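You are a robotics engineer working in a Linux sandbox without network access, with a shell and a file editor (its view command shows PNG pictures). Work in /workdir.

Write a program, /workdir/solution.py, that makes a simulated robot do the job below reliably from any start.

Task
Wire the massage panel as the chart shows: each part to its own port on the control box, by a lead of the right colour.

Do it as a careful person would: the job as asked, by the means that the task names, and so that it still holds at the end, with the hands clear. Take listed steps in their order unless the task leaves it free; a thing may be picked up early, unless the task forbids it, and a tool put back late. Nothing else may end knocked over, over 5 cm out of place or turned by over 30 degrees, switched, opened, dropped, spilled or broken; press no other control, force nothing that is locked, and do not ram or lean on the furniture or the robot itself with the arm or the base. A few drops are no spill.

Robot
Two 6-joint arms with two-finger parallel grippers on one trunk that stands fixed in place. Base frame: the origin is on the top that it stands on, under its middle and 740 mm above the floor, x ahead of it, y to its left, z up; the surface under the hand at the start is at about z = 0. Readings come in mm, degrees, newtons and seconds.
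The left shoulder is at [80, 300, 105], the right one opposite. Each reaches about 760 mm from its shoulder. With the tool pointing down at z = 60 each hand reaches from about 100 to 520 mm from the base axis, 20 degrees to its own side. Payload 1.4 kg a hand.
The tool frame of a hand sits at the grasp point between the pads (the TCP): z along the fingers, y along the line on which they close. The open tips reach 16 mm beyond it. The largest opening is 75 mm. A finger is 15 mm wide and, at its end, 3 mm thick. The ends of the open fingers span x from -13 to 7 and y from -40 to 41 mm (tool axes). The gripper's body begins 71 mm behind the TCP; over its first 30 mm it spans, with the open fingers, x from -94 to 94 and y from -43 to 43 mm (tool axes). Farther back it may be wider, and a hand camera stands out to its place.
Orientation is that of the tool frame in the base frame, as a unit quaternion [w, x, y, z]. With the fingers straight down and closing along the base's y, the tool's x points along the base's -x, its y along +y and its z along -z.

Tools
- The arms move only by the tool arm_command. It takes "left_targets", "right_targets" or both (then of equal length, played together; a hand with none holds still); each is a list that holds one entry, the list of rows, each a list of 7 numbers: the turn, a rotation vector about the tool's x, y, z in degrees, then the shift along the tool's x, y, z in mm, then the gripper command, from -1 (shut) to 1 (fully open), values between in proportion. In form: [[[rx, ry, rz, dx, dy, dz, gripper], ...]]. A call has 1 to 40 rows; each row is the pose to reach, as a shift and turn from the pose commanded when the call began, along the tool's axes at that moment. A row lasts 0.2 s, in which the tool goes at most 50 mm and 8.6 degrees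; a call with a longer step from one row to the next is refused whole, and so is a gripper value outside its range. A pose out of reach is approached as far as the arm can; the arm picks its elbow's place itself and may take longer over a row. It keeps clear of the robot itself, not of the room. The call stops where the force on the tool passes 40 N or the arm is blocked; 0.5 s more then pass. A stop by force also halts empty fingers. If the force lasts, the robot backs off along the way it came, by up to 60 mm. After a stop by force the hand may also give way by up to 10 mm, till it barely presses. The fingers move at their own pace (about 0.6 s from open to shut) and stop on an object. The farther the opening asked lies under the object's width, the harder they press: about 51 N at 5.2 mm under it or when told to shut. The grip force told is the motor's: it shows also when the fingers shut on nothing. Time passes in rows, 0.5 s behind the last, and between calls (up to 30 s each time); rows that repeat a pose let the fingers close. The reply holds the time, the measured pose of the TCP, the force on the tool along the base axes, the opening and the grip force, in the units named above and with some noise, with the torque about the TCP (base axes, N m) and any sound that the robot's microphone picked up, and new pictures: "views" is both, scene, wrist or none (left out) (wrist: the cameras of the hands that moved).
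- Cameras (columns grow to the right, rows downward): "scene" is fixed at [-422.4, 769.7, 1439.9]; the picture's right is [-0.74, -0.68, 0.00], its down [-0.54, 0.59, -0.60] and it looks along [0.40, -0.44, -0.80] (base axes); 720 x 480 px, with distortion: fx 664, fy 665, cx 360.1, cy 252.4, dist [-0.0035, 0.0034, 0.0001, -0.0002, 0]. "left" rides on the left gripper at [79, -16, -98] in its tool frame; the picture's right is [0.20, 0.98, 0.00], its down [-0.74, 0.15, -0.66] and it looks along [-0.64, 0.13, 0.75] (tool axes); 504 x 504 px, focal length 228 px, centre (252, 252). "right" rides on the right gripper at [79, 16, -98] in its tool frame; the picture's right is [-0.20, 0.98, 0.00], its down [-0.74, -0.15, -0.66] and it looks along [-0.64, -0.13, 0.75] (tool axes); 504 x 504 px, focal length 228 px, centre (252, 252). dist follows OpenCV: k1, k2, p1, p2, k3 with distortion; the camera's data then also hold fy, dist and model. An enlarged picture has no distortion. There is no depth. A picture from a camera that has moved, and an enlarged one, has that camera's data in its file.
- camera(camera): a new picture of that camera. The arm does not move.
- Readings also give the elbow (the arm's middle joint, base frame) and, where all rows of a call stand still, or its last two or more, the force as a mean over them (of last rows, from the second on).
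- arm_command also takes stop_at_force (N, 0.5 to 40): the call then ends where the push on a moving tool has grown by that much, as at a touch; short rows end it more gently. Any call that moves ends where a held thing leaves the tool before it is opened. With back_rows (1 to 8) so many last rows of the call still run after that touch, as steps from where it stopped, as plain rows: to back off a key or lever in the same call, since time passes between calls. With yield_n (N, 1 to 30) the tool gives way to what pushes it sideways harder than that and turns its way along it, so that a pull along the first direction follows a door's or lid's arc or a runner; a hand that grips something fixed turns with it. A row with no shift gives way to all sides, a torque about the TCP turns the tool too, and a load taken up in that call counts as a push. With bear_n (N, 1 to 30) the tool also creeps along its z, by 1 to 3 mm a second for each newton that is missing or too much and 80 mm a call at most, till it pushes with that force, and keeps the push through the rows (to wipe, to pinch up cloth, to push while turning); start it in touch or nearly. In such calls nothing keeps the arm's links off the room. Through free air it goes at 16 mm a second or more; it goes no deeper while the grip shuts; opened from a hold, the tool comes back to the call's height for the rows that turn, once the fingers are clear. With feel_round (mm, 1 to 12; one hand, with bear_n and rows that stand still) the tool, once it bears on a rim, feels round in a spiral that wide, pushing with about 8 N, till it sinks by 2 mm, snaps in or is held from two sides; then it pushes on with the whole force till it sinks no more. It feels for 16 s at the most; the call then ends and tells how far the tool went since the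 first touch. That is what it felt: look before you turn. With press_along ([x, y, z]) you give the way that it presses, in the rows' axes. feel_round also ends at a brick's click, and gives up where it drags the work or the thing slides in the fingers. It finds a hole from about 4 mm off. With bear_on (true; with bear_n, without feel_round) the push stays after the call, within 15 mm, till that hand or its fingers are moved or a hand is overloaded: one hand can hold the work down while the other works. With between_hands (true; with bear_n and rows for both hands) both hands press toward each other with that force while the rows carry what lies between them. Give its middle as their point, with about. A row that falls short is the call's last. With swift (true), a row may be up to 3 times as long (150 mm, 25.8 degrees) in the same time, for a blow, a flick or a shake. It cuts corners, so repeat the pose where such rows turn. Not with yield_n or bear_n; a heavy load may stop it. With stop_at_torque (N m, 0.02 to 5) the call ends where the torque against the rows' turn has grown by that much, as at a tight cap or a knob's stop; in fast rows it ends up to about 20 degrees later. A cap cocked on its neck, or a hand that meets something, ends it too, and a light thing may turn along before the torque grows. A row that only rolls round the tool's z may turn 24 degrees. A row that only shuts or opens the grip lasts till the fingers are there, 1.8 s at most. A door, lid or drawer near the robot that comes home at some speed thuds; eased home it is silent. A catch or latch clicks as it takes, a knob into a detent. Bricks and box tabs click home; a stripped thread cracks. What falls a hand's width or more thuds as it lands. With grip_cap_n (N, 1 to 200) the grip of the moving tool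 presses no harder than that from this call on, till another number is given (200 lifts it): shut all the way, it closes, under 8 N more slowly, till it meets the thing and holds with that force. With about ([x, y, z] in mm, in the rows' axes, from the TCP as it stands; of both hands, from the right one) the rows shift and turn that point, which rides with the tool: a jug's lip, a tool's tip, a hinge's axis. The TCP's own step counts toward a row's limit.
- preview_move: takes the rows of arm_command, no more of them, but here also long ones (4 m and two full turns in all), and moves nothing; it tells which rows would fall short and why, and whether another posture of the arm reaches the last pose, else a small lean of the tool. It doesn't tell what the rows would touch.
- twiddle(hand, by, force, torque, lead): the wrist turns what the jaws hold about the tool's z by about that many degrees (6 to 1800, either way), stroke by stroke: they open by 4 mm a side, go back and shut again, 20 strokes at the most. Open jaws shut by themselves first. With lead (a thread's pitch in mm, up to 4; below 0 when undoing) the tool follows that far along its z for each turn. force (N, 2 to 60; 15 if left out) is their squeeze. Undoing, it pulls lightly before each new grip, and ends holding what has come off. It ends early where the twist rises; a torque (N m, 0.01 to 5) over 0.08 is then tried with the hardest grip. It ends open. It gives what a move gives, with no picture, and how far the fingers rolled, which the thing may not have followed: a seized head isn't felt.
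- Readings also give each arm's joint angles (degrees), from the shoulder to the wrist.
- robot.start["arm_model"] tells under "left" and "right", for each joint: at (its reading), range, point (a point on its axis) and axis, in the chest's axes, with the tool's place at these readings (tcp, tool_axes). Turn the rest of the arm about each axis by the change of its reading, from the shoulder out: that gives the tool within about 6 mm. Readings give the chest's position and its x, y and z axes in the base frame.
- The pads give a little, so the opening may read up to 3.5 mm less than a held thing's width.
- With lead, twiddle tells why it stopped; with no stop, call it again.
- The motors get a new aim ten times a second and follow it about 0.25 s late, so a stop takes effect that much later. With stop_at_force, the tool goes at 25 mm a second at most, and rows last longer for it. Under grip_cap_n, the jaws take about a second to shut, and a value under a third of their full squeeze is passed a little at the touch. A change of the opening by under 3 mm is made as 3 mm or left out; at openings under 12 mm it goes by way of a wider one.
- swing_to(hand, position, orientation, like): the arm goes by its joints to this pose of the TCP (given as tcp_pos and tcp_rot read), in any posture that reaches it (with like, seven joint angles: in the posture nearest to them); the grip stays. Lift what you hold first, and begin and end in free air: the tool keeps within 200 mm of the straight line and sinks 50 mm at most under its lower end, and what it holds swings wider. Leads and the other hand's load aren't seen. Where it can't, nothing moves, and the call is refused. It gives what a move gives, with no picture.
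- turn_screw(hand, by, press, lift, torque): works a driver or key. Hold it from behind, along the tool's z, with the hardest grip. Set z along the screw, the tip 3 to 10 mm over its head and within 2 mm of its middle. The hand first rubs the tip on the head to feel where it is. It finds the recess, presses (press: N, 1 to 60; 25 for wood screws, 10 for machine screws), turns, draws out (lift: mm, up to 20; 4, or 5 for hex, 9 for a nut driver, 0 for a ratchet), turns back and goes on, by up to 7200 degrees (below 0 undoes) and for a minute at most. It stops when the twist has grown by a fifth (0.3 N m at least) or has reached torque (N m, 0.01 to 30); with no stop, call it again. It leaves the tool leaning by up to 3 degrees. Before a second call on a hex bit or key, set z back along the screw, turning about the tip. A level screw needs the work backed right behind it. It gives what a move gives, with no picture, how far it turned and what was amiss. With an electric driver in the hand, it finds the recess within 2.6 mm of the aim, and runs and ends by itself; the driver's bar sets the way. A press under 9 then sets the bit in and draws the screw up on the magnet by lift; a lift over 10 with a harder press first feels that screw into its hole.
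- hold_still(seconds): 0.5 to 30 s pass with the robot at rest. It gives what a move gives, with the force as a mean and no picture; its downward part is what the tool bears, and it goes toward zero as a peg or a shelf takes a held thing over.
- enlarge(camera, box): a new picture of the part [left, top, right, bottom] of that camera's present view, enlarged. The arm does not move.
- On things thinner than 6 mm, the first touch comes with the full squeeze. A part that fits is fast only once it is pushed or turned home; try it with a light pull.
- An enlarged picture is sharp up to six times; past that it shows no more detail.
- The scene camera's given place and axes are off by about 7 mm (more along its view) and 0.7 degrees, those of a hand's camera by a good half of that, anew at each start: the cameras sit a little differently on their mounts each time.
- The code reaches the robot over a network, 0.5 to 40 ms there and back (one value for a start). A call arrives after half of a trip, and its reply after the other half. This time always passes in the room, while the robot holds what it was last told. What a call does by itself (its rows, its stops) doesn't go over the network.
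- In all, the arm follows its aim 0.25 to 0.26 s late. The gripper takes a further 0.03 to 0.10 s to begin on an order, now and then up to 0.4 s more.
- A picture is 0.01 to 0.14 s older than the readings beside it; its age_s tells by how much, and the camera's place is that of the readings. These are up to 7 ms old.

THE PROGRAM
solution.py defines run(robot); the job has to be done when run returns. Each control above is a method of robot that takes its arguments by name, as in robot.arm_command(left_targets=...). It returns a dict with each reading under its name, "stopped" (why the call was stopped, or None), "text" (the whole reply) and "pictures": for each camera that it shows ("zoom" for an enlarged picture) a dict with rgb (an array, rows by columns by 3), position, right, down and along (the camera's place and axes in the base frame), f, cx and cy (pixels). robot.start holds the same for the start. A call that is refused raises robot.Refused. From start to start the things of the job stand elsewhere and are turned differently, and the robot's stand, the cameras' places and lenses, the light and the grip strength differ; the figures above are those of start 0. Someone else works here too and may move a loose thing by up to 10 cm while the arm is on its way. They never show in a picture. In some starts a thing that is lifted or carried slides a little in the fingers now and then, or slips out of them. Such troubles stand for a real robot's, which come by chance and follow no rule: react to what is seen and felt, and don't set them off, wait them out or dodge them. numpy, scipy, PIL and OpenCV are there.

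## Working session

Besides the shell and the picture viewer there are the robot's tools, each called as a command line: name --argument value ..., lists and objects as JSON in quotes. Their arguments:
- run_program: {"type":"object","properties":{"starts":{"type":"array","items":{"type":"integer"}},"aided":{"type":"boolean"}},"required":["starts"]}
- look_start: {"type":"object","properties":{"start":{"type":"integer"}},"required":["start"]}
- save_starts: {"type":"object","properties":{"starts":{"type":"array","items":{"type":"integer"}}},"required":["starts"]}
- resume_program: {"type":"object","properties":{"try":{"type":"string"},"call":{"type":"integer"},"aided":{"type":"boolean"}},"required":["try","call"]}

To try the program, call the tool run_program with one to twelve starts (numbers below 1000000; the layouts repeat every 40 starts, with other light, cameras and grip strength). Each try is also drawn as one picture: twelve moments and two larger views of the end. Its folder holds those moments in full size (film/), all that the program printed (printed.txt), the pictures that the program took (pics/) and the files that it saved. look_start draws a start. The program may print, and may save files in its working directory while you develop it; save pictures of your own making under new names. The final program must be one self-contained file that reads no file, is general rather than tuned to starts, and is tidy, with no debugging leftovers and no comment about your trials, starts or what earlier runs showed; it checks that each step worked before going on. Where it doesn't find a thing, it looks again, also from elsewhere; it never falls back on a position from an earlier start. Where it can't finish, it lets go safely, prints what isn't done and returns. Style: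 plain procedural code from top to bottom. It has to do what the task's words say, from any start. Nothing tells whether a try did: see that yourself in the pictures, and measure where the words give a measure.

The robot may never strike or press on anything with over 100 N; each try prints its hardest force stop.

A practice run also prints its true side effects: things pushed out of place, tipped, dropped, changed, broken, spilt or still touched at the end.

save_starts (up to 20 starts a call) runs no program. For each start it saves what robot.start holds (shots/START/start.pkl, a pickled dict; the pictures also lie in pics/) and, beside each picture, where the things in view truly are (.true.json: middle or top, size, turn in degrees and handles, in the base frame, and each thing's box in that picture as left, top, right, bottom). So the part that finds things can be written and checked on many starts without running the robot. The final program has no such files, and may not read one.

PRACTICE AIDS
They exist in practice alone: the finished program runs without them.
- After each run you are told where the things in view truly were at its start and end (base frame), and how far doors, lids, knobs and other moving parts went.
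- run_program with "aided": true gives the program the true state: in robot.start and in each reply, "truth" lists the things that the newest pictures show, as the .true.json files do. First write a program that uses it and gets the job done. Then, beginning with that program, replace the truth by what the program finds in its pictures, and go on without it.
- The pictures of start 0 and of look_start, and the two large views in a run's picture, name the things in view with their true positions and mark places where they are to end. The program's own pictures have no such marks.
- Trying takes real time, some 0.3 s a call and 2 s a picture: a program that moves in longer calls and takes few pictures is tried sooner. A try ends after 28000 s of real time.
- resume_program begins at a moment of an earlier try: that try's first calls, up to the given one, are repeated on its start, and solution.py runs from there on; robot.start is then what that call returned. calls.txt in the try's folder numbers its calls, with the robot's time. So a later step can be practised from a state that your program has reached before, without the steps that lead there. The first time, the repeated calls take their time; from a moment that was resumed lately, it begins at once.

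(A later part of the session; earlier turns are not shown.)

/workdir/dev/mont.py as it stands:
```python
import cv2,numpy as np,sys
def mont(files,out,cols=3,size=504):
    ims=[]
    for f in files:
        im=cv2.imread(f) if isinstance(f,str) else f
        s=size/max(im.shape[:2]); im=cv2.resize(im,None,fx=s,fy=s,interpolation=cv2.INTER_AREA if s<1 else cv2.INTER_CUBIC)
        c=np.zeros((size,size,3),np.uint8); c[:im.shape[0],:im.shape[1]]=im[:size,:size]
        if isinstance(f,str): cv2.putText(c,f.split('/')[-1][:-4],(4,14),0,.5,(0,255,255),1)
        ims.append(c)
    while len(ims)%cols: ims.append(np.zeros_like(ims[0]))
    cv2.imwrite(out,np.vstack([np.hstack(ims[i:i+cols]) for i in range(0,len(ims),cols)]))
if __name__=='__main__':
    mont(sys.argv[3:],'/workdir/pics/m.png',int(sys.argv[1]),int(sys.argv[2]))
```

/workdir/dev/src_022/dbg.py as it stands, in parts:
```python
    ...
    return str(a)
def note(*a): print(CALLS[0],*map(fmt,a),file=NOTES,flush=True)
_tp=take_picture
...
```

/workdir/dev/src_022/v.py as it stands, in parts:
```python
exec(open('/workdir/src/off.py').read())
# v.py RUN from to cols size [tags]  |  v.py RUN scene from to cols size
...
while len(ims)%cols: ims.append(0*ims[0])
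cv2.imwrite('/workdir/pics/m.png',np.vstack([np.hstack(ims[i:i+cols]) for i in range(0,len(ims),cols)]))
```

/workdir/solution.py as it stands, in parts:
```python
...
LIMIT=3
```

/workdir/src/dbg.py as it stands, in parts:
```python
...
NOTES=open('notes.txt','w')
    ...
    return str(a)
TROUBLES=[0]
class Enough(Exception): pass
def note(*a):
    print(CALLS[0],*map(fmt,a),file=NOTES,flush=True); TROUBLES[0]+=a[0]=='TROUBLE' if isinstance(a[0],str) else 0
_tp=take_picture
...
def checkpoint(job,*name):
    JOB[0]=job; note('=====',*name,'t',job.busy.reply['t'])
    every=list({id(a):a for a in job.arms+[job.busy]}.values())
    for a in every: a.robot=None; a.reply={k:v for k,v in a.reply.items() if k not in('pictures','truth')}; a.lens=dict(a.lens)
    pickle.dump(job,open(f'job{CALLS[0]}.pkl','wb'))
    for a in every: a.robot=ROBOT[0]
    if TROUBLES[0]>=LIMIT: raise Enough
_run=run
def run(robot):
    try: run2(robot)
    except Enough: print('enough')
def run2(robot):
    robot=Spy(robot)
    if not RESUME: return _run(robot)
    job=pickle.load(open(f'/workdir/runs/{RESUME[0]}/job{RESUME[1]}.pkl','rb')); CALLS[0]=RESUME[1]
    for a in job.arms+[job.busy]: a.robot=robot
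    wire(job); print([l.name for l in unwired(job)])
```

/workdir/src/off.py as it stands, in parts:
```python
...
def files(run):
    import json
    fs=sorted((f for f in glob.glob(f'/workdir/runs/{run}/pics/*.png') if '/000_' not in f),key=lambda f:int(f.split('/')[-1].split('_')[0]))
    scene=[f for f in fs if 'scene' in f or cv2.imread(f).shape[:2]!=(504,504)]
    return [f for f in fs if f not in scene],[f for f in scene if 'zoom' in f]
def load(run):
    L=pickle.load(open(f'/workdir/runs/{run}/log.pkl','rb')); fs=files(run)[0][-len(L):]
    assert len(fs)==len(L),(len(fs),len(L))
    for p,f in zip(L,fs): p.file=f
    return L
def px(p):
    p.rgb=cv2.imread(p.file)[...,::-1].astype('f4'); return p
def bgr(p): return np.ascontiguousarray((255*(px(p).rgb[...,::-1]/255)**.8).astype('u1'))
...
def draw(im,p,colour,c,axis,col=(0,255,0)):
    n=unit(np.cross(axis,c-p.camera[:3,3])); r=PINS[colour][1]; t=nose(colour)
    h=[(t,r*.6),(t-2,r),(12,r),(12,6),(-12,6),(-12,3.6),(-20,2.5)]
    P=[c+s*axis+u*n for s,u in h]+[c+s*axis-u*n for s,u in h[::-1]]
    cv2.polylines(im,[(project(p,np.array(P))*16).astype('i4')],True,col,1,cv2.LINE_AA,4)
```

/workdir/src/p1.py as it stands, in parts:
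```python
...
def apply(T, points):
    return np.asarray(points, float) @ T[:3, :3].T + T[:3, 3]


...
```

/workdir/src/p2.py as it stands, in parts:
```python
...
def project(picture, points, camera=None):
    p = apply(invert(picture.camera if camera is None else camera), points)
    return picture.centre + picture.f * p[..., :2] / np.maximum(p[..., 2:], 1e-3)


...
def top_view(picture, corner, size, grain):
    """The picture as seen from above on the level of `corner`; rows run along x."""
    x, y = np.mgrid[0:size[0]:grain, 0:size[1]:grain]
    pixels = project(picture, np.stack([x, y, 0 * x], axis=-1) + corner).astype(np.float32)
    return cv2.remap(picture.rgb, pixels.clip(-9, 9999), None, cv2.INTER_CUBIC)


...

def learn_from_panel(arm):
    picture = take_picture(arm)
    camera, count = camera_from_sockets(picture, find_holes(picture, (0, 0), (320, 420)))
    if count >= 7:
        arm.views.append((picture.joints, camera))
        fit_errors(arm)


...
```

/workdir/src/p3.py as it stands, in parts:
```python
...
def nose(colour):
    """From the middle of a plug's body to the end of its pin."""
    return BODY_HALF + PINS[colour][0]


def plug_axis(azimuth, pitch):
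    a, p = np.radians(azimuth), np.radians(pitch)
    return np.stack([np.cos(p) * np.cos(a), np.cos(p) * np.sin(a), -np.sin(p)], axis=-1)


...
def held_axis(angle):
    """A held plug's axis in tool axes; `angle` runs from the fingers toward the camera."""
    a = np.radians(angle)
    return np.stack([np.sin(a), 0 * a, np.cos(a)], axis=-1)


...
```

```bash
cd /workdir/src; python3 - <<'EOF'
s=open('dbg.py').read()
s=s.replace("def note(*a): print(CALLS[0],*map(fmt,a),file=NOTES,flush=True)","TROUBLES=[0]\nclass Enough(Exception): pass\ndef note(*a):\n    print(CALLS[0],*map(fmt,a),file=NOTES,flush=True); TROUBLES[0]+=a[0]=='TROUBLE' if isinstance(a[0],str) else 0")
s=s.replace("    for a in every: a.robot=ROBOT[0]\n","    for a in every: a.robot=ROBOT[0]\n    if TROUBLES[0]>=LIMIT: raise Enough\n")
s=s.replace("_run=run\ndef run(robot):","_run=run\ndef run(robot):\n    try: run2(robot)\n    except Enough: print('enough')\ndef run2(robot):")
open('dbg.py','w').write(s)
EOF
sed -i 's/^python3 -m py_compile/echo "LIMIT=${LIMIT:-4}" >> ..\/solution.py\npython3 -m py_compile/' mk; LIMIT=3 ./mk 1; tail -4 ../solution.py; python3 -m pyflakes ../solution.py 2>&1 | head
```

```text
    wire(job); print([l.name for l in unwired(job)])
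PEEKING=1
RESUME=None
LIMIT=3
python3.13: No module named pyflakes
```

run_program --starts '[14,2,3]' --aided true

```text
start 14: the program ran to its end; ended at 489 s after 348 calls; force stops 2, the hardest at 52 N; side effects: none; picture: runs/023_start14/film.png
truly, at the start (base frame, mm): grey lead middle [356.0, 253.0, 3.0]; grey plug middle [212.0, 253.0, 6.0], turned -90.0 degrees; grey plug middle [500.0, 253.0, 6.0], turned -90.0 degrees; grey lead middle [356.0, -187.0, 3.0]; grey plug middle [212.0, -187.0, 6.0], turned -90.0 degrees; grey plug middle [500.0, -187.0, 6.0], turned -90.0 degrees; grey lead middle [378.0, 373.0, 3.0]; grey plug middle [235.0, 387.0, 6.0], turned -95.0 degrees; grey plug middle [521.0, 359.0, 6.0], turned -95.0 degrees; grey lead middle [322.0, -277.0, 3.0]; grey plug middle [180.0, -254.0, 6.0], turned -99.0 degrees; grey plug middle [464.0, -301.0, 6.0], turned -99.0 degrees; red lead middle [356.0, 291.0, 3.0]; red plug middle [212.0, 291.0, 6.0], turned -90.0 degrees; red plug middle [500.0, 291.0, 6.0], turned -90.0 degrees; blue lead middle [356.0, -225.0, 3.0]
truly, at the end (base frame, mm): grey lead middle [356.0, 253.0, 3.0]; grey plug middle [212.0, 253.0, 6.0], turned -90.0 degrees; grey plug middle [500.0, 253.0, 6.0], turned -90.0 degrees; grey lead middle [360.0, 175.0, 57.0]; grey plug middle [392.0, 80.0, 48.0], turned 0.0 degrees; grey plug middle [382.0, 261.0, 10.0], turned 55.0 degrees; grey lead middle [378.0, 373.0, 3.0]; grey plug middle [235.0, 387.0, 6.0], turned -95.0 degrees; grey plug middle [521.0, 359.0, 6.0], turned -95.0 degrees; grey lead middle [322.0, -277.0, 3.0]; grey plug middle [180.0, -254.0, 6.0], turned -99.0 degrees; grey plug middle [464.0, -301.0, 6.0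], turned -99.0 degrees; red lead middle [356.0, 292.0, 3.0]; red plug middle [212.0, 291.0, 6.0], turned -90.0 degrees; red plug middle [500.0, 291.0, 6.0], turned -90.0 degrees; blue lead middle [299.0, 26.0, 81.0]
BATT: stopped in row 2 (left hand): the force on the tool passed its limit at 52 N (the readings are from after the stop); the commanded pose is now the measured one.
BATT: stopped in row 2 (left hand): the force on the tool passed its limit at 48 N (the readings are from after the stop); the commanded pose is now the measured one.
M1: the free end is not to be seen.
enough

start 2: the program ran to its end; ended at 204 s after 146 calls; force stops 0; side effects: none; picture: runs/023_start2/film.png
truly, at the start (base frame, mm): grey lead middle [391.0, 288.0, 3.0]; grey plug middle [248.0, 288.0, 6.0], turned -90.0 degrees; grey plug middle [535.0, 288.0, 6.0], turned -90.0 degrees; grey lead middle [391.0, -152.0, 3.0]; grey plug middle [535.0, -152.0, 6.0], turned -90.0 degrees; grey lead middle [349.0, 375.0, 3.0]; grey plug middle [205.0, 378.0, 6.0], turned -91.0 degrees; grey plug middle [492.0, 373.0, 6.0], turned -91.0 degrees; grey lead middle [349.0, -256.0, 3.0]; grey plug middle [205.0, -258.0, 6.0], turned -89.0 degrees; grey plug middle [493.0, -254.0, 6.0], turned -89.0 degrees; red lead middle [391.0, 326.0, 3.0]; red plug middle [248.0, 326.0, 6.0], turned -90.0 degrees; red plug middle [535.0, 326.0, 6.0], turned -90.0 degrees; blue lead middle [394.0, -196.0, 3.0]; blue plug middle [540.0, -189.0, 6.0], turned -87.0 degrees
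truly, at the end (base frame, mm): grey lead middle [391.0, 288.0, 3.0]; grey plug middle [248.0, 288.0, 6.0], turned -90.0 degrees; grey plug middle [535.0, 288.0, 6.0], turned -90.0 degrees; grey lead middle [391.0, -152.0, 3.0]; grey plug middle [248.0, -152.0, 6.0], turned -90.0 degrees; grey plug middle [535.0, -152.0, 6.0], turned -90.0 degrees; grey lead middle [349.0, 375.0, 3.0]; grey plug middle [205.0, 378.0, 6.0], turned -91.0 degrees; grey plug middle [492.0, 373.0, 6.0], turned -91.0 degrees; grey lead middle [349.0, -256.0, 3.0]; grey plug middle [205.0, -258.0, 6.0], turned -89.0 degrees; grey plug middle [493.0, -254.0, 6.0], turned -89.0 degrees; red lead middle [391.0, 326.0, 3.0]; red plug middle [248.0, 326.0, 6.0], turned -90.0 degrees; red plug middle [535.0, 326.0, 6.0], turned -90.0 degrees; blue lead middle [394.0, -196.0, 3.0]
BATT: the fingers missed the plug.
BATT: the fingers missed the plug.
BATT: the free end is not to be seen.
enough

start 3: the program ran to its end; ended at 258 s after 160 calls; force stops 0; side effects: none; picture: runs/023_start3/film.png
truly, at the start (base frame, mm): grey lead middle [391.0, 218.0, 3.0]; grey plug middle [535.0, 217.0, 6.0], turned -90.0 degrees; grey lead middle [391.0, -222.0, 3.0]; grey plug middle [248.0, -223.0, 6.0], turned -90.0 degrees; grey plug middle [535.0, -223.0, 6.0], turned -90.0 degrees; grey lead middle [440.0, 324.0, 3.0]; grey plug middle [300.0, 356.0, 6.0], turned -103.0 degrees; grey plug middle [580.0, 291.0, 6.0], turned -103.0 degrees; grey lead middle [373.0, -307.0, 3.0]; grey plug middle [230.0, -301.0, 6.0], turned -92.0 degrees; grey plug middle [517.0, -313.0, 6.0], turned -92.0 degrees; red lead middle [391.0, 256.0, 3.0]; red plug middle [248.0, 256.0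, 6.0], turned -90.0 degrees; red plug middle [535.0, 256.0, 6.0], turned -90.0 degrees; blue lead middle [391.0, -260.0, 3.0]; blue plug middle [245.0, -261.0, 6.0], turned -90.0 degrees
truly, at the end (base frame, mm): grey lead middle [391.0, 218.0, 3.0]; grey plug middle [248.0, 217.0, 6.0], turned -90.0 degrees; grey plug middle [535.0, 217.0, 6.0], turned -90.0 degrees; grey lead middle [391.0, -222.0, 3.0]; grey plug middle [248.0, -223.0, 6.0], turned -90.0 degrees; grey plug middle [535.0, -223.0, 6.0], turned -90.0 degrees; grey lead middle [440.0, 324.0, 3.0]; grey plug middle [300.0, 356.0, 6.0], turned -103.0 degrees; grey plug middle [580.0, 291.0, 6.0], turned -103.0 degrees; grey lead middle [373.0, -307.0, 3.0]; grey plug middle [230.0, -301.0, 6.0], turned -92.0 degrees; grey plug middle [517.0, -313.0, 6.0], turned -92.0 degrees; red lead middle [391.0, 256.0, 3.0]; red plug middle [248.0, 256.0, 6.0], turned -90.0 degrees; red plug middle [535.0, 256.0, 6.0], turned -90.0 degrees; blue lead middle [391.0, -260.0, 3.0]
BATT: the fingers missed the plug.
BATT: the fingers missed the plug.
BATT: the free end is not to be seen.
enough
```

```bash
cd /workdir; cut -c1-260 runs/023_start14/notes.txt
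```

```text
43 ===== BATT 0 t 64.1
43 plans [[left {wall=[(-7.0 -66.0 36.0) 90] azimuth=90 tilt=17 cost=72.9 side=-1 spot=(-25.0 -179.0 15.0)}] [right {wall=[(-7.0 66.0 36.0) -90] azimuth=-90 tilt=17 cost=139.2 side=1 spot=(-25.0 251.0 15.0)}]]
47  look left (-170.0 145.0 6.0) [{centre=(-145.6 127.5 5.8) azimuth=75.4 pitch=0.11 fit=1.02}]
49 pick {centre=(-146.0 126.8 5.6) azimuth=77.1 pitch=-3.1 fit=1.05} {cost=10 azimuth=77.1 tilt=-5}
54 STOP stopped in row 2 (left hand): the force on the tool passed its limit at 52 N (the readings are from after the stop); the commanded pose is now the measured one
54 TROUBLE stopped in row 2 (left hand): the force on the tool passed its limit at 52 N (the readings are from after the stop); the commanded pose is now the measured one
59 ===== BATT 0 t 87.4
59 plans [[left {wall=[(-7.0 -66.0 36.0) 90] azimuth=90 tilt=17 cost=72.9 side=-1 spot=(-25.0 -179.0 15.0)}] [right {wall=[(-7.0 66.0 36.0) -90] azimuth=-90 tilt=17 cost=139.2 side=1 spot=(-25.0 251.0 15.0)}]]
62  look left (-147.6 119.8 6.0) [{centre=(-146.2 127.8 8.7) azimuth=67.6 pitch=18.1 fit=0.97}]
65 pick {centre=(-146.4 128.2 5.4) azimuth=76.7 pitch=-1.13 fit=1.01} {cost=10 azimuth=76.7 tilt=-5}
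70 STOP stopped in row 2 (left hand): the force on the tool passed its limit at 48 N (the readings are from after the stop); the commanded pose is now the measured one
70 TROUBLE stopped in row 2 (left hand): the force on the tool passed its limit at 48 N (the readings are from after the stop); the commanded pose is now the measured one
74 ===== BATT 0 t 107.1
74 plans [[left {wall=[(-7.0 -66.0 36.0) 90] azimuth=90 tilt=17 cost=72.9 side=-1 spot=(-25.0 -179.0 15.0)}] [right {wall=[(-7.0 66.0 36.0) -90] azimuth=-90 tilt=17 cost=139.2 side=1 spot=(-25.0 251.0 15.0)}]]
77  look left (-148.7 123.2 6.0) [{centre=(-145.0 127.7 5.5) azimuth=76.0 pitch=0.39 fit=0.98}]
79  look left (-170.0 145.0 6.0) [{centre=(-145.4 126.6 5.4) azimuth=76.1 pitch=0.28 fit=0.97}]
83  look right (-170.0 -145.0 6.0) [{centre=(-209.1 -150.1 5.8) azimuth=257.3 pitch=-0.12 fit=0.99}]
85 pick {centre=(-210.7 -148.4 5.7) azimuth=257.1 pitch=-0.41 fit=1.03} {cost=0 azimuth=257.1 tilt=-15}
89   probe (0.4 0.6 0.5) [1.6 2.9 12.4]
91   gap 11.1 52.8
93   held {angle=79.6 ahead=7.2 fit=2.7} tilt 94.6 []
101   held {angle=78.8 ahead=7.2 fit=2.7} tilt 55.8 []
105   push 2.0 (3.0 9.7 19.2) [2.1 5.3 -0.30] 5.2
106   held {angle=28.0 ahead=5.8 fit=2.4} tilt 8.8 []
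107   push 5.8 (2.7 6.5 19.7) [1.00 3.1 1.10] 4.7
108   held {angle=21.5 ahead=5.4 fit=2.4} tilt 2.0 []
109   push 7.7 (3.2 4.1 19.6) [2.8 4.5 1.10] 5.7
110   held {angle=16.2 ahead=5.0 fit=2.4} tilt 3.4 []
113   held {angle=15.8 ahead=4.8 fit=2.8} tilt 1.0 []
113  fitting {cost=0.00 azimuth=-90 tilt=17.8}
116   held {angle=15.8 ahead=4.8 fit=2.7} tilt 1.9 []
118    ring (-0.2 0.3 0.0) 0.75
118   hop 0 aim (0.0 7.5 -4.5) tip (-0.8 7.5 1.7) miss (0.3 -9.0) [0.70 0.00 10.7]
121    ring (0.2 1.2 0.0) 0.58
121   hop 1 aim (0.3 -1.5 -1.3) tip (0.4 -1.8 0.5) miss (-0.3 2.4) [2.0 2.0 2.1]
124    ring (-0.2 1.2 0.0) 0.62
124   hop 2 aim (0.0 0.9 -1.3) tip (-0.7 0.6 1.4) miss (0.3 -0.9) [1.9 0.30 5.3]
127    ring (-0.3 1.3 0.0) 0.60
127   hop 3 aim (0.3 0.1 -1.3) tip (-0.2 -0.4 0.5) miss (-0.2 1.2) [1.7 0.90 1.5]
130    ring (0.0 1.3 0.0) 0.64
130   hop 4 aim (0.2 1.3 -1.3) tip (-0.5 1.0 1.8) miss (0.2 -1.6) [1.30 0.50 5.6]
133    ring (0.1 1.2 0.0) 0.60
133   hop 5 aim (0.3 -0.3 -1.3) tip (0.0 -0.3 0.3) miss (0.0 1.2) [1.40 2.0 2.5]
136    ring (-0.1 1.5 0.0) 0.62
136   hop 6 aim (0.4 0.9 -1.3) tip (-0.5 0.7 1.5) miss (0.1 -0.9) [1.5 1.7 4.6]
137 STOP stopped in row 2 (right hand): it sank and bears again, or is held from two sides; the commanded pose is now the measured one
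137   feel (-1.7 1.1 -7.3) [0.50 1.20 7.0] [the right tool went since the first touch: [0.1, -1.7, -8.2] heard: snap stops so far: 2, the hardest at 52 N stopped in row 2 (right hand): it sank and bears again, or is held fro]
141 ===== BATT 1 t 196.8
145  look left (-25.0 251.0 15.0) [{centre=(-36.4 240.2 6.0) azimuth=27.8 pitch=3.3 fit=0.89}]
145 free {centre=(-36.4 240.2 6.0) azimuth=27.8 pitch=3.3 fit=0.89} left {wall=[(-80.0 122.0 36.0) 90] azimuth=-135.0 tilt=17 cost=94.0}
148 pick {centre=(-37.7 240.0 6.0) azimuth=30.1 pitch=-0.50 fit=1.08} {cost=45 azimuth=50.1 tilt=-10}
151   probe (-0.6 0.5 -1.1) [-2.3 -0.20 6.1]
153   gap 11.1 52.8
155   held {angle=68.5 ahead=6.8 fit=2.7} tilt 78.4 []
158   held {angle=70.1 ahead=6.8 fit=2.7} tilt 53.2 []
162   push 2.0 (3.2 -7.6 17.8) [1.40 -2.7 0.30] 5.4
163   held {angle=30.0 ahead=5.2 fit=2.5} tilt 10.6 []
164   push 6.4 (3.8 -2.8 17.3) [0.90 -1.6 0.50] 5.1
165   held {angle=25.5 ahead=4.4 fit=2.4} tilt 6.2 []
166   push 9.4 (3.9 -0.5 17.4) [-0.50 -2.8 2.8] 5.1
167   held {angle=22.2 ahead=3.8 fit=2.4} tilt 2.9 []
168   push 11.5 (3.8 0.7 17.4) [-0.40 -3.2 4.6] 4.9
169   held {angle=20.6 ahead=3.4 fit=2.4} tilt 1.4 []
170   push 13.1 (4.0 1.7 17.0) [0.80 -2.9 5.9] 4.7
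171   held {angle=17.8 ahead=3.0 fit=2.4} tilt 2.3 []
174   held {angle=18.8 ahead=3.0 fit=2.7} tilt 2.2 []
174  fitting {cost=0.00 azimuth=-135.0 tilt=20.8}
179   held {angle=18.8 ahead=3.0 fit=2.7} tilt 1.9 []
181    ring (-0.5 -1.2 0.0) 0.77
181   hop 0 aim (5.3 5.3 -4.5) tip (5.7 7.9 2.0) miss (-7.6 -11.0) [-0.60 -1.30 17.7]
184    ring (-1.1 -1.5 0.0) 0.61
184   hop 1 aim (-2.3 -5.7 -1.0) tip (-0.5 -4.4 2.5) miss (-2.5 0.5) [0.70 -3.0 11.9]
187    ring (-0.8 -1.3 0.0) 0.57
187   hop 2 aim (-4.8 -5.2 -1.0) tip (-3.2 -3.3 0.0) miss (2.3 1.9) [0.00 0.20 5.3]
188 STOP stopped in row 2 (left hand): it sank and bears again, or is held from two sides; the commanded pose is now the measured one
188   feel (-2.5 -1.9 -5.8) [-0.30 -2.0 7.9] [the left tool went since the first touch: [-1.0, -0.4, -6.7] heard: snap stops so far: 2, the hardest at 52 N stopped in row 2 (left hand): it sank and bears again, or is held from]
195 check 11 []
195 ===== HAND 0 t 270.7
195 plans [[left {wall=[(-7.0 66.0 36.0) -110] azimuth=-110 tilt=17 cost=102.6 side=1 spot=(-25.0 215.0 15.0)}] [right {wall=[(-7.0 66.0 36.0) -90] azimuth=-90 tilt=17 cost=82.6 side=1 spot=(-25.0 215.0 15.0)}]]
199  look right (-170.0 -290.0 6.0) [{centre=(-170.2 -260.9 6.1) azimuth=179.9 pitch=-1.5 fit=0.87}]
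201 pick {centre=(-170.4 -259.8 5.7) azimuth=181.0 pitch=-1.22 fit=1.01} {cost=0 azimuth=181.0 tilt=-15}
204   probe (0.5 0.2 -1.3) [1.40 -0.30 4.6]
206   gap 11.1 53.0
208   held {angle=72.0 ahead=6.8 fit=2.5} tilt 87.1 []
216   held {angle=76.0 ahead=6.8 fit=2.7} tilt 51.8 []
220   push 2.0 (1.2 6.4 23.3) [1.7 2.6 0.30] 5.2
221   held {angle=25.0 ahead=5.0 fit=2.3} tilt 6.6 []
222   push 4.9 (1.7 4.0 23.2) [0.20 3.5 0.80] 4.9
223   held {angle=21.0 ahead=5.0 fit=2.2} tilt 2.5 []
224   push 6.6 (1.7 2.5 23.7) [3.4 4.9 0.70] 5.2
225   held {angle=18.0 ahead=4.8 fit=2.2} tilt 0.6 []
228   held {angle=17.5 ahead=4.6 fit=2.6} tilt 0.6 []
228  fitting {cost=0.00 azimuth=-90 tilt=19.5}
231   held {angle=17.5 ahead=4.6 fit=2.5} tilt 1.6 []
233    ring (-0.5 0.0 0.0) 0.75
233   hop 0 aim (0.0 7.5 -4.5) tip (-0.8 6.8 0.9) miss (0.1 -7.8) [0.30 0.20 10.4]
236    ring (-0.2 0.8 0.0) 0.69
236   hop 1 aim (0.1 -0.3 -2.1) tip (0.0 -0.6 -1.3) miss (0.0 2.8) [1.40 0.40 2.6]
237 STOP stopped in row 2 (right hand): it sank and bears again, or is held from two sides; the commanded pose is now the measured one
237   feel (-2.1 2.1 -12.3) [0.20 0.50 6.8] [the right tool went since the first touch: [0.0, -0.5, -6.3] heard: snap stops so far: 2, the hardest at 52 N stopped in row 2 (right hand): it sank and bears again, or is held fro]
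241 ===== HAND 1 t 337.5
245  look left (-25.0 215.0 15.0) [{centre=(11.3 198.7 17.9) azimuth=147.0 pitch=51.3 fit=1.04}]
245 free {centre=(11.3 198.7 17.9) azimuth=147.0 pitch=51.3 fit=1.04} left {wall=[(-68.5 125.1 36.0) 120] azimuth=152.2 tilt=17 cost=28.0}
247 pick {centre=(12.8 197.8 13.0) azimuth=148.5 pitch=29.0 fit=0.95} {cost=5 azimuth=148.5 tilt=-10}
252   probe (-0.1 0.0 -0.5) [-1.8 -0.30 1.6]
254   gap 11.1 52.7
256   held {angle=49.8 ahead=11.4 fit=2.3} tilt 59.8 []
258   held {angle=53.8 ahead=11.4 fit=2.2} tilt 37.0 []
262   push 2.0 (3.4 -3.3 28.1) [1.9 -0.90 -0.70] 6.4
263   held {angle=24.0 ahead=9.6 fit=2.4} tilt 5.7 []
264   push 4.6 (2.5 -0.8 26.6) [2.5 -1.40 0.30] 6.5
265   held {angle=21.5 ahead=9.4 fit=2.4} tilt 3.2 []
266   push 6.4 (1.5 1.0 26.7) [0.50 -2.8 1.20] 6.3
267   held {angle=18.3 ahead=9.2 fit=2.3} tilt 0.3 []
270   held {angle=19.8 ahead=9.2 fit=2.6} tilt 2.3 []
270  fitting {cost=0.00 azimuth=152.2 tilt=21.8}
274   held {angle=21.8 ahead=9.2 fit=2.0} tilt 0.5 []
276    ring (-2.9 -0.3 0.0) 0.82
276   hop 0 aim (6.6 -3.5 -4.5) tip (8.6 -3.7 2.1) miss (-13.7 4.1) [-3.7 2.3 21.3]
279    ring (-1.1 -1.3 0.0) 0.70
279   hop 1 aim (-7.1 0.7 -0.9) tip (-4.9 0.4 0.2) miss (3.6 -1.6) [0.80 0.00 4.1]
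280 STOP stopped in row 2 (left hand): it sank and bears again, or is held from two sides; the commanded pose is now the measured one
280   feel (-3.6 1.8 -10.6) [-4.5 3.1 10.6] [the left tool went since the first touch: [-1.2, 1.1, -9.1] heard: snap stops so far: 2, the hardest at 52 N stopped in row 2 (left hand): it sank and bears again, or is held from]
287 check 8 []
287 ===== M1 0 t 398.0
287 plans [[left {wall=[(-7.0 66.0 36.0) -110] azimuth=-100 tilt=17 cost=67.9 side=1 spot=(11.0 263.0 15.0)}] [right {wall=[(-7.0 66.0 36.0) -90] azimuth=-90 tilt=17 cost=57.9 side=1 spot=(11.0 263.0 15.0)}]]
291  look right (-170.0 -290.0 6.0) [{centre=(-201.0 -289.7 6.2) azimuth=171.2 pitch=-4.3 fit=0.75} {centre=(-169.9 -224.4 6.3) azimuth=183.0 pitch=-4.1 fit=0.65}]
293 pick {centre=(-169.6 -221.4 3.8) azimuth=181.3 pitch=-0.02 fit=0.78} {cost=0 azimuth=181.3 tilt=-15}
296   probe (0.7 -0.4 0.1) [2.9 0.40 11.0]
298   gap 11.1 52.6
300   held {angle=73.8 ahead=7.0 fit=2.0} tilt 88.8 [90]
308   held {angle=81.0 ahead=6.8 fit=2.4} tilt 58.1 [53]
312   push 2.0 (1.9 10.4 18.3) [-0.30 2.3 0.20] 5.5
313   held {angle=31.0 ahead=5.8 fit=1.9} tilt 11.8 [13]
314   push 6.7 (2.2 4.8 19.3) [3.1 5.6 1.10] 5.7
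315   held {angle=20.0 ahead=5.6 fit=1.9} tilt 0.8 [1]
316   push 8.1 (2.2 3.3 19.0) [-2.3 0.70 -1.40] 5.3
317   held {angle=12.5 ahead=4.8 fit=1.9} tilt 6.7 [5]
320   held {angle=12.0 ahead=4.8 fit=2.4} tilt 4.7 [3]
320  fitting {cost=12.0 azimuth=-90 tilt=18.0}
323   held {angle=12.0 ahead=4.6 fit=2.2} tilt 6.1 [4]
325    ring (-0.4 -0.8 0.0) 0.49
325   hop 0 aim (0.0 7.5 -4.5) tip (0.0 8.3 0.8) miss (-0.6 -10.0) [-3.3 -3.0 6.4]
328    ring (-0.3 0.7 0.0) 0.30
328   hop 1 aim (-0.6 -2.5 -2.2) tip (-0.5 -1.4 -0.4) miss (0.3 2.6) [0.30 1.10 4.6]
331    ring (-0.3 0.2 0.0) 0.38
331   hop 2 aim (-0.3 0.1 -2.2) tip (-0.4 -0.1 0.4) miss (0.1 -0.1) [1.5 0.80 5.8]
332 STOP stopped in row 2 (right hand): it sank and bears again, or is held from two sides; the commanded pose is now the measured one
332   feel (-1.4 0.8 -6.7) [-2.7 -1.8 2.4] [the right tool went since the first touch: [-0.4, -1.6, -7.3] heard: snap stops so far: 2, the hardest at 52 N stopped in row 2 (right hand): it sank and bears again, or is held fro]
336 ===== M1 1 t 466.9
340  look left (11.0 263.0 15.0) [{centre=(-2.2 229.5 8.1) azimuth=358.7 pitch=15.2 fit=0.70} {centre=(136.3 327.8 5.7) azimuth=354.8 pitch=0.85 fit=0.61} {centre=(115.4 222.0 6.4) azimuth=359.4 pitch=-2.8 fit=0.58}]
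342  look left (11.0 263.0 15.0) [{centre=(-1.7 229.4 5.1) azimuth=6.7 pitch=-0.20 fit=0.76} {centre=(112.7 224.6 6.1) azimuth=358.9 pitch=3.1 fit=0.66}]
344  look left (11.0 263.0 15.0) [{centre=(-1.7 231.3 8.9) azimuth=359.0 pitch=18.7 fit=0.78} {centre=(115.4 223.4 6.8) azimuth=359.5 pitch=4.2 fit=0.76}]
344 TROUBLE the free end is not to be seen
348 ===== M1 1 t 488.9
```

```bash
cd /workdir; cut -c1-240 runs/023_start2/notes.txt | tail -42; echo; cut -c1-240 runs/023_start3/notes.txt | grep -v 'held\|push\|ring'
```

```text
56   gap 10.9 55.2
58   held {angle=75.8 ahead=8.4 fit=2.7} tilt 90.9 []
67   held {angle=76.6 ahead=8.4 fit=2.7} tilt 59.6 []
71   push 2.0 (3.0 -6.9 22.8) [1.7 -3.3 0.00] 6.0
72   held {angle=29.0 ahead=6.8 fit=2.5} tilt 10.1 []
73   push 6.1 (3.3 -2.9 22.4) [0.30 -3.3 0.20] 5.6
74   held {angle=22.0 ahead=6.4 fit=2.4} tilt 3.0 []
75   push 8.1 (3.2 -0.7 21.4) [1.7 -2.6 0.80] 5.6
76   held {angle=18.5 ahead=6.2 fit=2.4} tilt 1.0 []
79   held {angle=17.5 ahead=6.2 fit=2.7} tilt 0.9 []
79  fitting {cost=0.00 azimuth=90 tilt=19.5}
84   held {angle=17.1 ahead=6.2 fit=2.9} tilt 2.7 []
86    ring (0.5 1.4 0.0) 0.78
86   hop 0 aim (0.0 -7.5 -4.5) tip (0.6 -7.9 -0.2) miss (-0.0 9.1) [-1.10 0.30 4.8]
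89    ring (0.8 1.4 0.0) 0.63
89   hop 1 aim (-0.0 1.6 -3.2) tip (-0.0 1.4 -1.0) miss (1.0 -1.2) [-0.10 -1.5 2.3]
92    ring (0.5 0.9 0.0) 0.65
92   hop 2 aim (1.0 0.4 -3.2) tip (2.0 0.2 -1.1) miss (-1.3 -0.5) [0.70 -0.70 1.9]
95    ring (0.6 1.1 0.0) 0.64
95   hop 3 aim (-0.3 -0.1 -3.2) tip (1.1 -0.1 -1.5) miss (-0.2 -0.5) [0.50 -0.20 3.6]
96 STOP stopped in row 2 (left hand): it sank and bears again, or is held from two sides; the commanded pose is now the measured one
96   feel (-0.3 -0.6 -10.2) [-1.40 0.60 5.2] [the left tool went since the first touch: [-0.2, 0.4, -7.1] heard: snap stopped in row 2 (left hand): it sank and bears again, or is held from]
100 ===== BATT 1 t 138.3
105  look right (-25.0 -179.0 15.0) [{centre=(-47.1 -192.3 16.6) azimuth=303.7 pitch=47.4 fit=0.70}]
105 free {centre=(-47.1 -192.3 16.6) azimuth=303.7 pitch=47.4 fit=0.70} right {wall=[(-80.0 -122.0 36.0) 270] azimuth=-135.0 tilt=17 cost=25.8}
108 pick {centre=(-46.9 -188.1 17.3) azimuth=301.6 pitch=49.3 fit=0.74} {cost=12.7 azimuth=301.6 tilt=0}
113   probe (0.1 -0.0 -2.6) [0.20 -0.30 0.30]
115   gap 15.6 54.5
115 TROUBLE the fingers missed the plug
119 ===== BATT 1 t 166.3
122  look right (-25.0 -179.0 15.0) [{centre=(-47.5 -192.8 16.5) azimuth=304.7 pitch=46.4 fit=0.69}]
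122 free {centre=(-47.5 -192.8 16.5) azimuth=304.7 pitch=46.4 fit=0.69} right {wall=[(-80.0 -122.0 36.0) 270] azimuth=-135.0 tilt=17 cost=25.4}
125 pick {centre=(-46.9 -189.7 17.0) azimuth=303.0 pitch=48.7 fit=0.77} {cost=1.7 azimuth=303.0 tilt=-15}
129   probe (0.2 -1.1 -0.8) [0.00 -0.60 0.70]
131   gap 15.2 55.4
131 TROUBLE the fingers missed the plug
135 ===== BATT 1 t 187.9
138  look right (-25.0 -179.0 15.0) [{centre=(-48.4 -195.0 16.5) azimuth=307.4 pitch=41.6 fit=0.72}]
140  look right (-25.0 -179.0 15.0) [{centre=(-47.7 -195.1 12.8) azimuth=301.0 pitch=30.9 fit=0.93}]
142  look right (-25.0 -179.0 15.0) [{centre=(-47.0 -192.1 8.5) azimuth=303.3 pitch=15.1 fit=0.95}]
142 TROUBLE the free end is not to be seen
146 ===== BATT 1 t 204.2

43 ===== BATT 0 t 64.6
43 plans [[left {wall=[(-7.0 -66.0 36.0) 90] azimuth=90 tilt=17 cost=72.9 side=-1 spot=(-25.0 -179.0 15.0)}] [right {wall=[(-7.0 -66.0 36.0) 110] azimuth=140 tilt=17 cost=122.9 side=-1 spot=(-25.0 -179.0 15.0)}]]
47  look left (-170.0 145.0 6.0) [{centre=(-178.4 130.9 5.7) azimuth=79.9 pitch=-0.03 fit=0.98}]
49 pick {centre=(-178.9 130.3 5.6) azimuth=79.9 pitch=-0.65 fit=1.06} {cost=0 azimuth=79.9 tilt=-15}
54   probe (-0.0 -0.5 0.5) [0.20 -2.3 7.1]
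56   gap 10.9 58.3
79  fitting {cost=0.00 azimuth=90 tilt=21.5}
86   hop 0 aim (0.0 -7.5 -4.5) tip (-1.4 -6.4 0.7) miss (0.3 8.8) [0.70 0.90 10.8]
89   hop 1 aim (0.3 1.3 -2.3) tip (-0.4 2.6 -1.2) miss (0.2 -2.6) [-0.90 0.90 1.9]
90   feel (-0.2 1.2 -5.7) [0.10 0.40 5.8] [the left tool went since the first touch: [-0.3, 0.4, -2.8]]
91  fitting {cost=0.00 azimuth=90 tilt=21.1}
96   hop 0 aim (0.0 -7.5 -4.5) tip (0.2 -7.1 0.3) miss (-1.0 9.9) [0.30 0.10 10.9]
99   hop 1 aim (-1.0 2.4 -2.7) tip (-0.3 2.5 -1.7) miss (0.0 -3.1) [2.2 -0.50 5.2]
100   feel (-0.8 0.3 -4.9) [1.6 -0.20 8.6] [the left tool went since the first touch: [-0.4, -0.1, -2.5]]
101  fitting {cost=0.00 azimuth=90 tilt=21.1}
106   hop 0 aim (0.0 -7.5 -4.5) tip (-1.2 -8.7 0.2) miss (-0.3 10.4) [0.00 1.10 11.3]
109   hop 1 aim (-0.3 2.9 -2.8) tip (-1.0 1.9 -1.1) miss (0.4 -2.0) [0.50 0.90 5.5]
112   hop 2 aim (0.1 0.9 -2.8) tip (-1.0 0.8 -0.5) miss (0.3 0.1) [0.00 -0.20 6.6]
117 ===== BATT 1 t 194.4
122  look right (-25.0 -179.0 15.0) [{centre=(-54.3 -189.9 17.2) azimuth=295.8 pitch=50.1 fit=0.72}]
122 free {centre=(-54.3 -189.9 17.2) azimuth=295.8 pitch=50.1 fit=0.72} right {wall=[(-80.0 -122.0 36.0) 270] azimuth=-135.0 tilt=17 cost=42.3}
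124 pick {centre=(-53.1 -189.4 16.7) azimuth=295.6 pitch=46.6 fit=0.87} {cost=25 azimuth=295.6 tilt=10}
127   probe (-0.6 -0.3 -2.5) [-0.60 0.20 1.30]
129   gap 15.6 57.8
129 TROUBLE the fingers missed the plug
133 ===== BATT 1 t 219.9
136  look right (-25.0 -179.0 15.0) [{centre=(-54.2 -191.3 17.1) azimuth=295.8 pitch=49.6 fit=0.72}]
136 free {centre=(-54.2 -191.3 17.1) azimuth=295.8 pitch=49.6 fit=0.72} right {wall=[(-80.0 -122.0 36.0) 270] azimuth=-135.0 tilt=17 cost=32.8}
138 pick {centre=(-53.8 -189.0 17.9) azimuth=296.5 pitch=51.2 fit=0.79} {cost=15.8 azimuth=296.5 tilt=5}
143   probe (-0.8 0.5 -3.2) [1.7 0.10 -0.40]
145   gap 15.6 57.7
145 TROUBLE the fingers missed the plug
149 ===== BATT 1 t 241.0
152  look right (-25.0 -179.0 15.0) [{centre=(-54.2 -191.2 17.0) azimuth=295.8 pitch=49.4 fit=0.71}]
154  look right (-25.0 -179.0 15.0) [{centre=(-54.6 -192.5 17.8) azimuth=296.9 pitch=51.2 fit=0.86}]
156  look right (-25.0 -179.0 15.0) [{centre=(-53.8 -188.7 18.1) azimuth=296.0 pitch=52.2 fit=0.77}]
156 TROUBLE the free end is not to be seen
160 ===== BATT 1 t 257.7
```

```bash
cd /workdir; python3 src/v.py 023_start14 scene 44 400 4 380; cp pics/m.png pics/m1.png; cat > src/w.py <<'EOF'
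exec(open('/workdir/src/off.py').read())
# w.py cols size RUN:call,call ...
cols,size=map(int,sys.argv[1:3]); ims=[]
for spec in sys.argv[3:]:
    run,calls=spec.split(':'); run=glob.glob(f'/workdir/runs/{run}')[0].split('/')[-1]; calls=list(map(int,calls.split(',')))
    for p in load(run):
        if p.call not in calls: continue
        im=bgr(p)
        if hasattr(p,'held'): draw(im,p,p.held[0],apply(p.tool,p.held[2]),p.tool[:3,:3]@held_axis(p.held[3]))
        if hasattr(p,'found'):
            for q in p.found[4]: draw(im,p,p.found[0],q.centre,plug_axis(q.azimuth,q.pitch))
        im=cv2.resize(im,(size,size),interpolation=cv2.INTER_AREA); cv2.putText(im,f'{run[4:]} {p.call}',(4,16),0,.5,(0,255,255),1); ims.append(im)
while len(ims)%cols: ims.append(0*ims[0])
cv2.imwrite('/workdir/pics/m.png',np.vstack([np.hstack(ims[i:i+cols]) for i in range(0,len(ims),cols)]))
EOF
python3 src/w.py 4 370 023_start14:49,145,245,247,287,328,340,344 023_start2:105,108,140 023_start3:124
```

```text
(no output)
```

View /workdir/pics/m1.png

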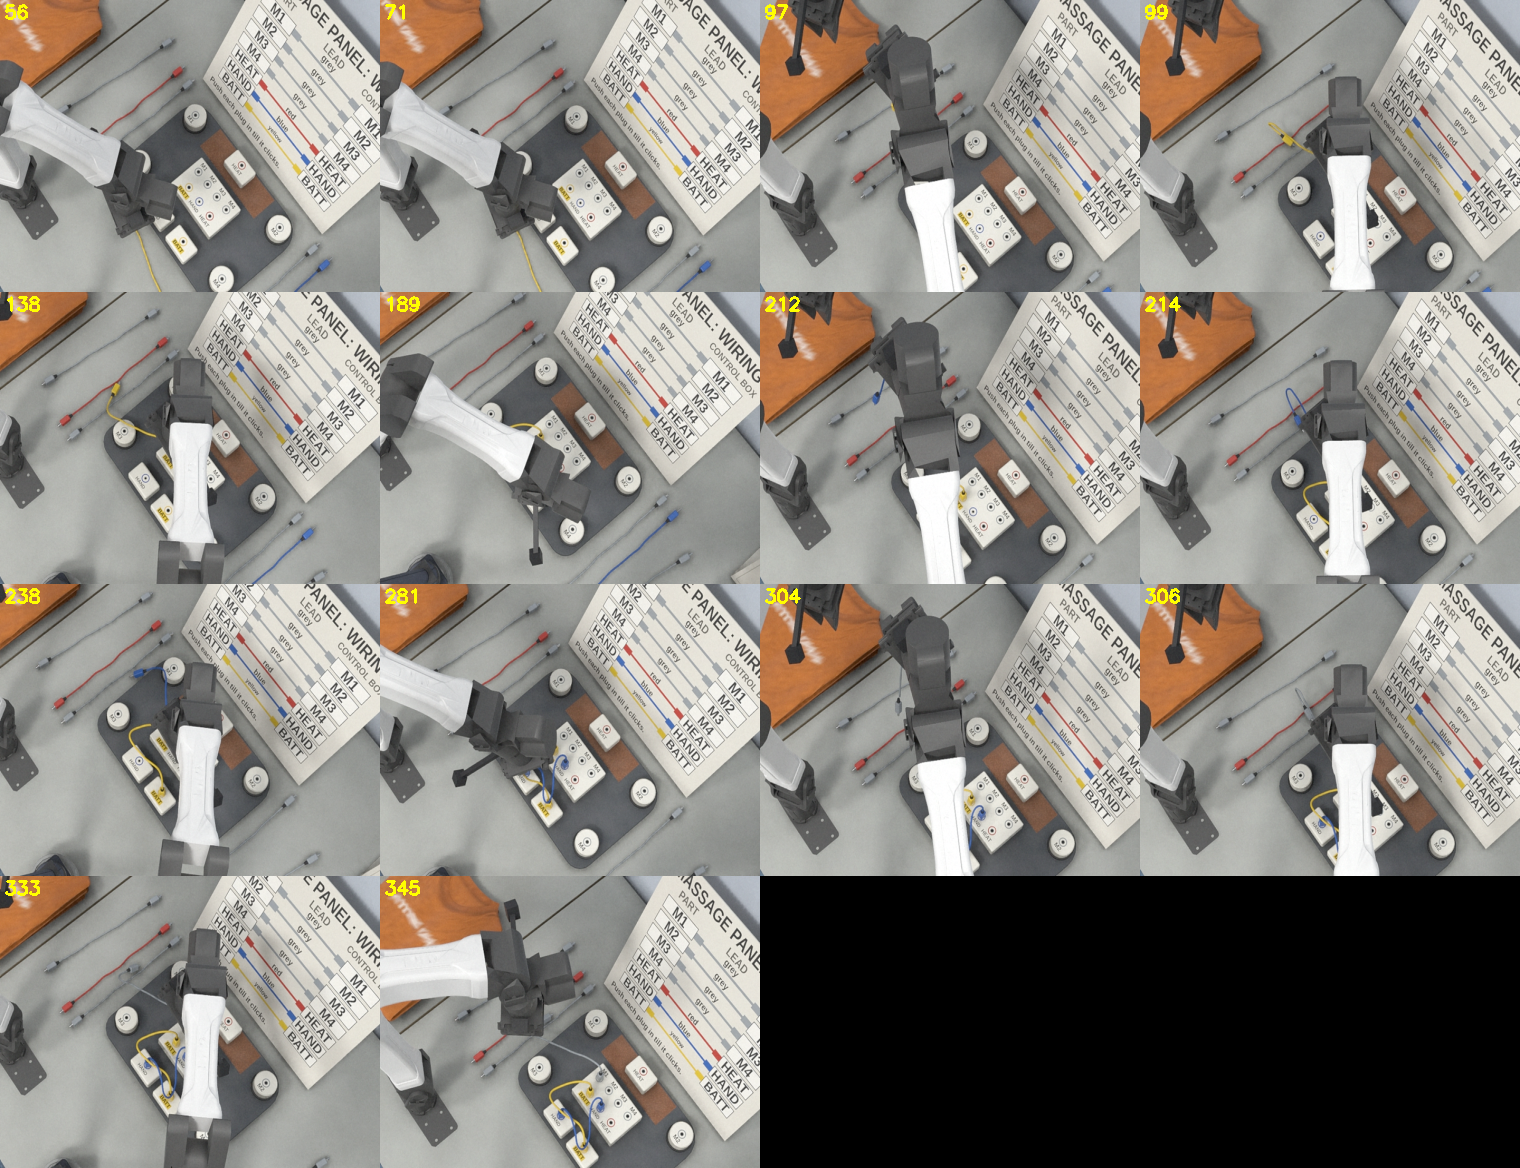

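View /workdir/pics/m.png

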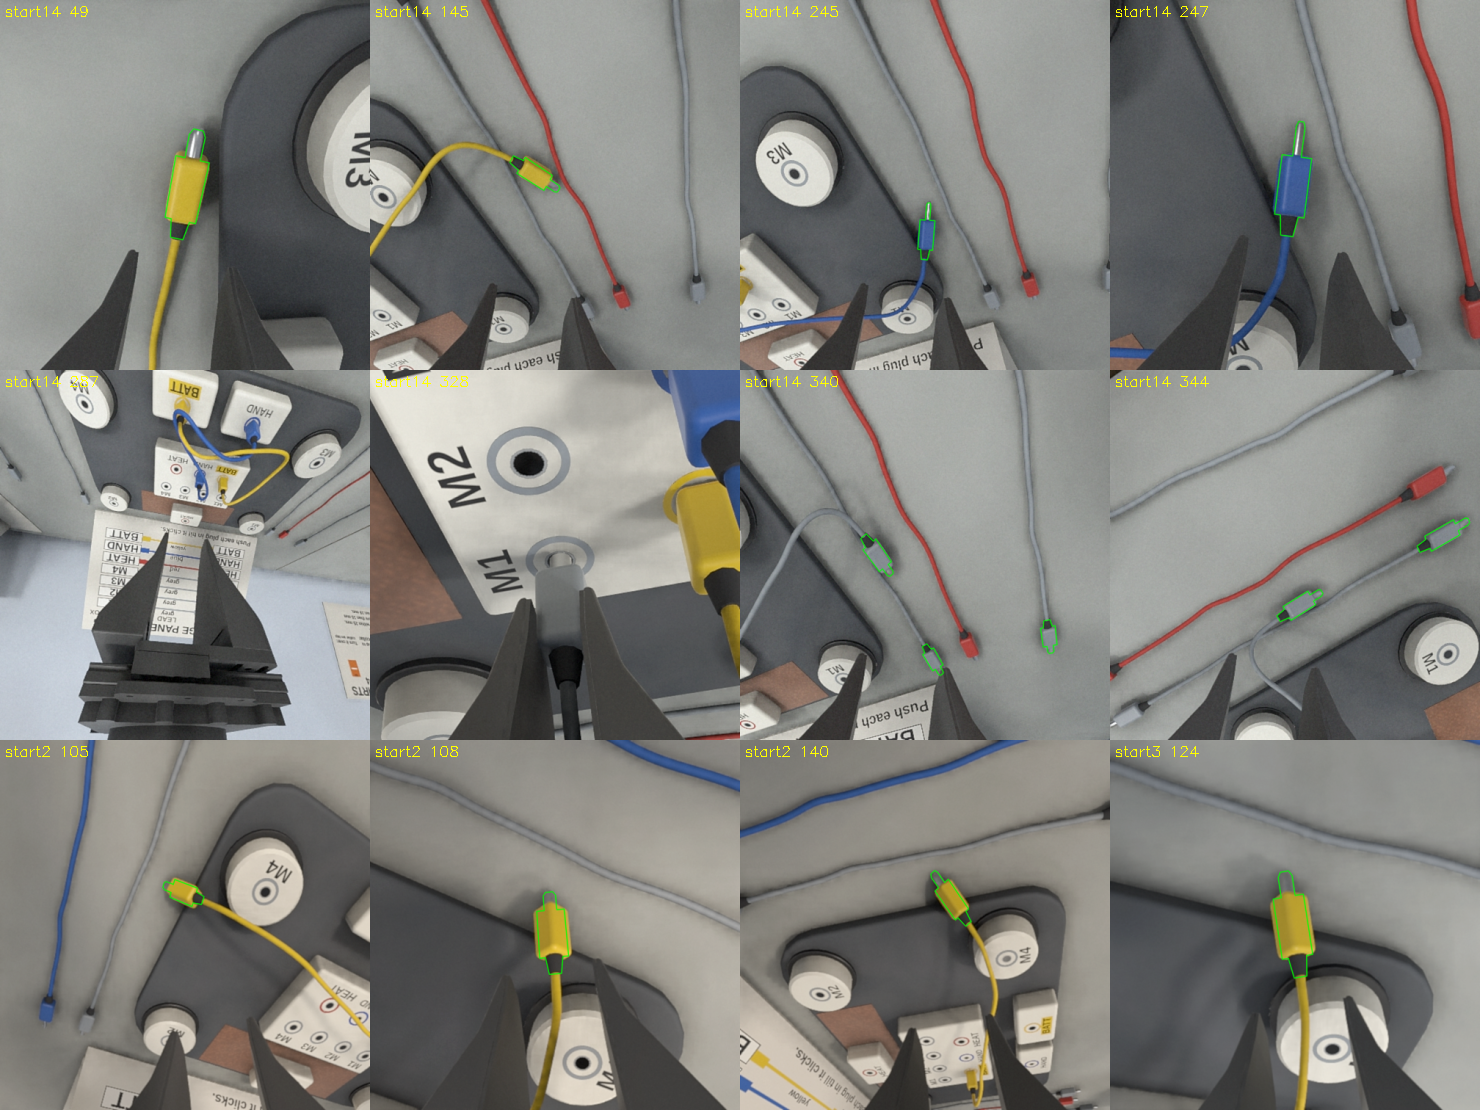

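```bash
cd /workdir; cat > src/t.py <<'EOF'
exec(open('/workdir/src/off.py').read())
ims=[]
for run,calls in (('023_start14',(118,121,124,127,130,184,187,236,328,331)),('023_start3',(86,89,99,109,112))):
  held=None
  for p in load(run):
    if hasattr(p,'held'): held=p.held
    if p.call in calls:
        im=bgr(p); ax=p.tool[:3,:3]@held_axis(held[3]); c=apply(p.tool,held[2]); draw(im,p,held[0],c,ax)
        u=project(p,c+nose(held[0])*ax).astype(int); cv2.circle(im,tuple(u),2,(0,0,255),-1)
        im=cv2.resize(im[max(0,u[1]-70):u[1]+70,u[0]-70:u[0]+70],(300,300),interpolation=cv2.INTER_CUBIC); cv2.putText(im,str(p.call),(4,16),0,.5,(255,0,0),1); ims.append(im)
mont(ims,'/workdir/pics/m.png',5,300)
p=[p for p in load('023_start14') if p.tag=='learn_from_panel'][0]; px(p)
v=top_view(p,np.array([-170,-220,10.]),(340,440),.5); v=np.ascontiguousarray(v[...,::-1].clip(0,255).astype('u1'))
P=[(sx*(85+45*np.cos(a)),sy*(138+45*np.sin(a))) for sx in(-1,1) for sy in(-1,1) for a in np.linspace(0,np.pi/2,9)]
for x,y in P: cv2.circle(v,(int((y+220)*2),int((x+170)*2)),2,(0,0,255),-1)
cv2.imwrite('/workdir/pics/m1.png',v)
EOF
python3 src/t.py
```

```text
(no output)
```

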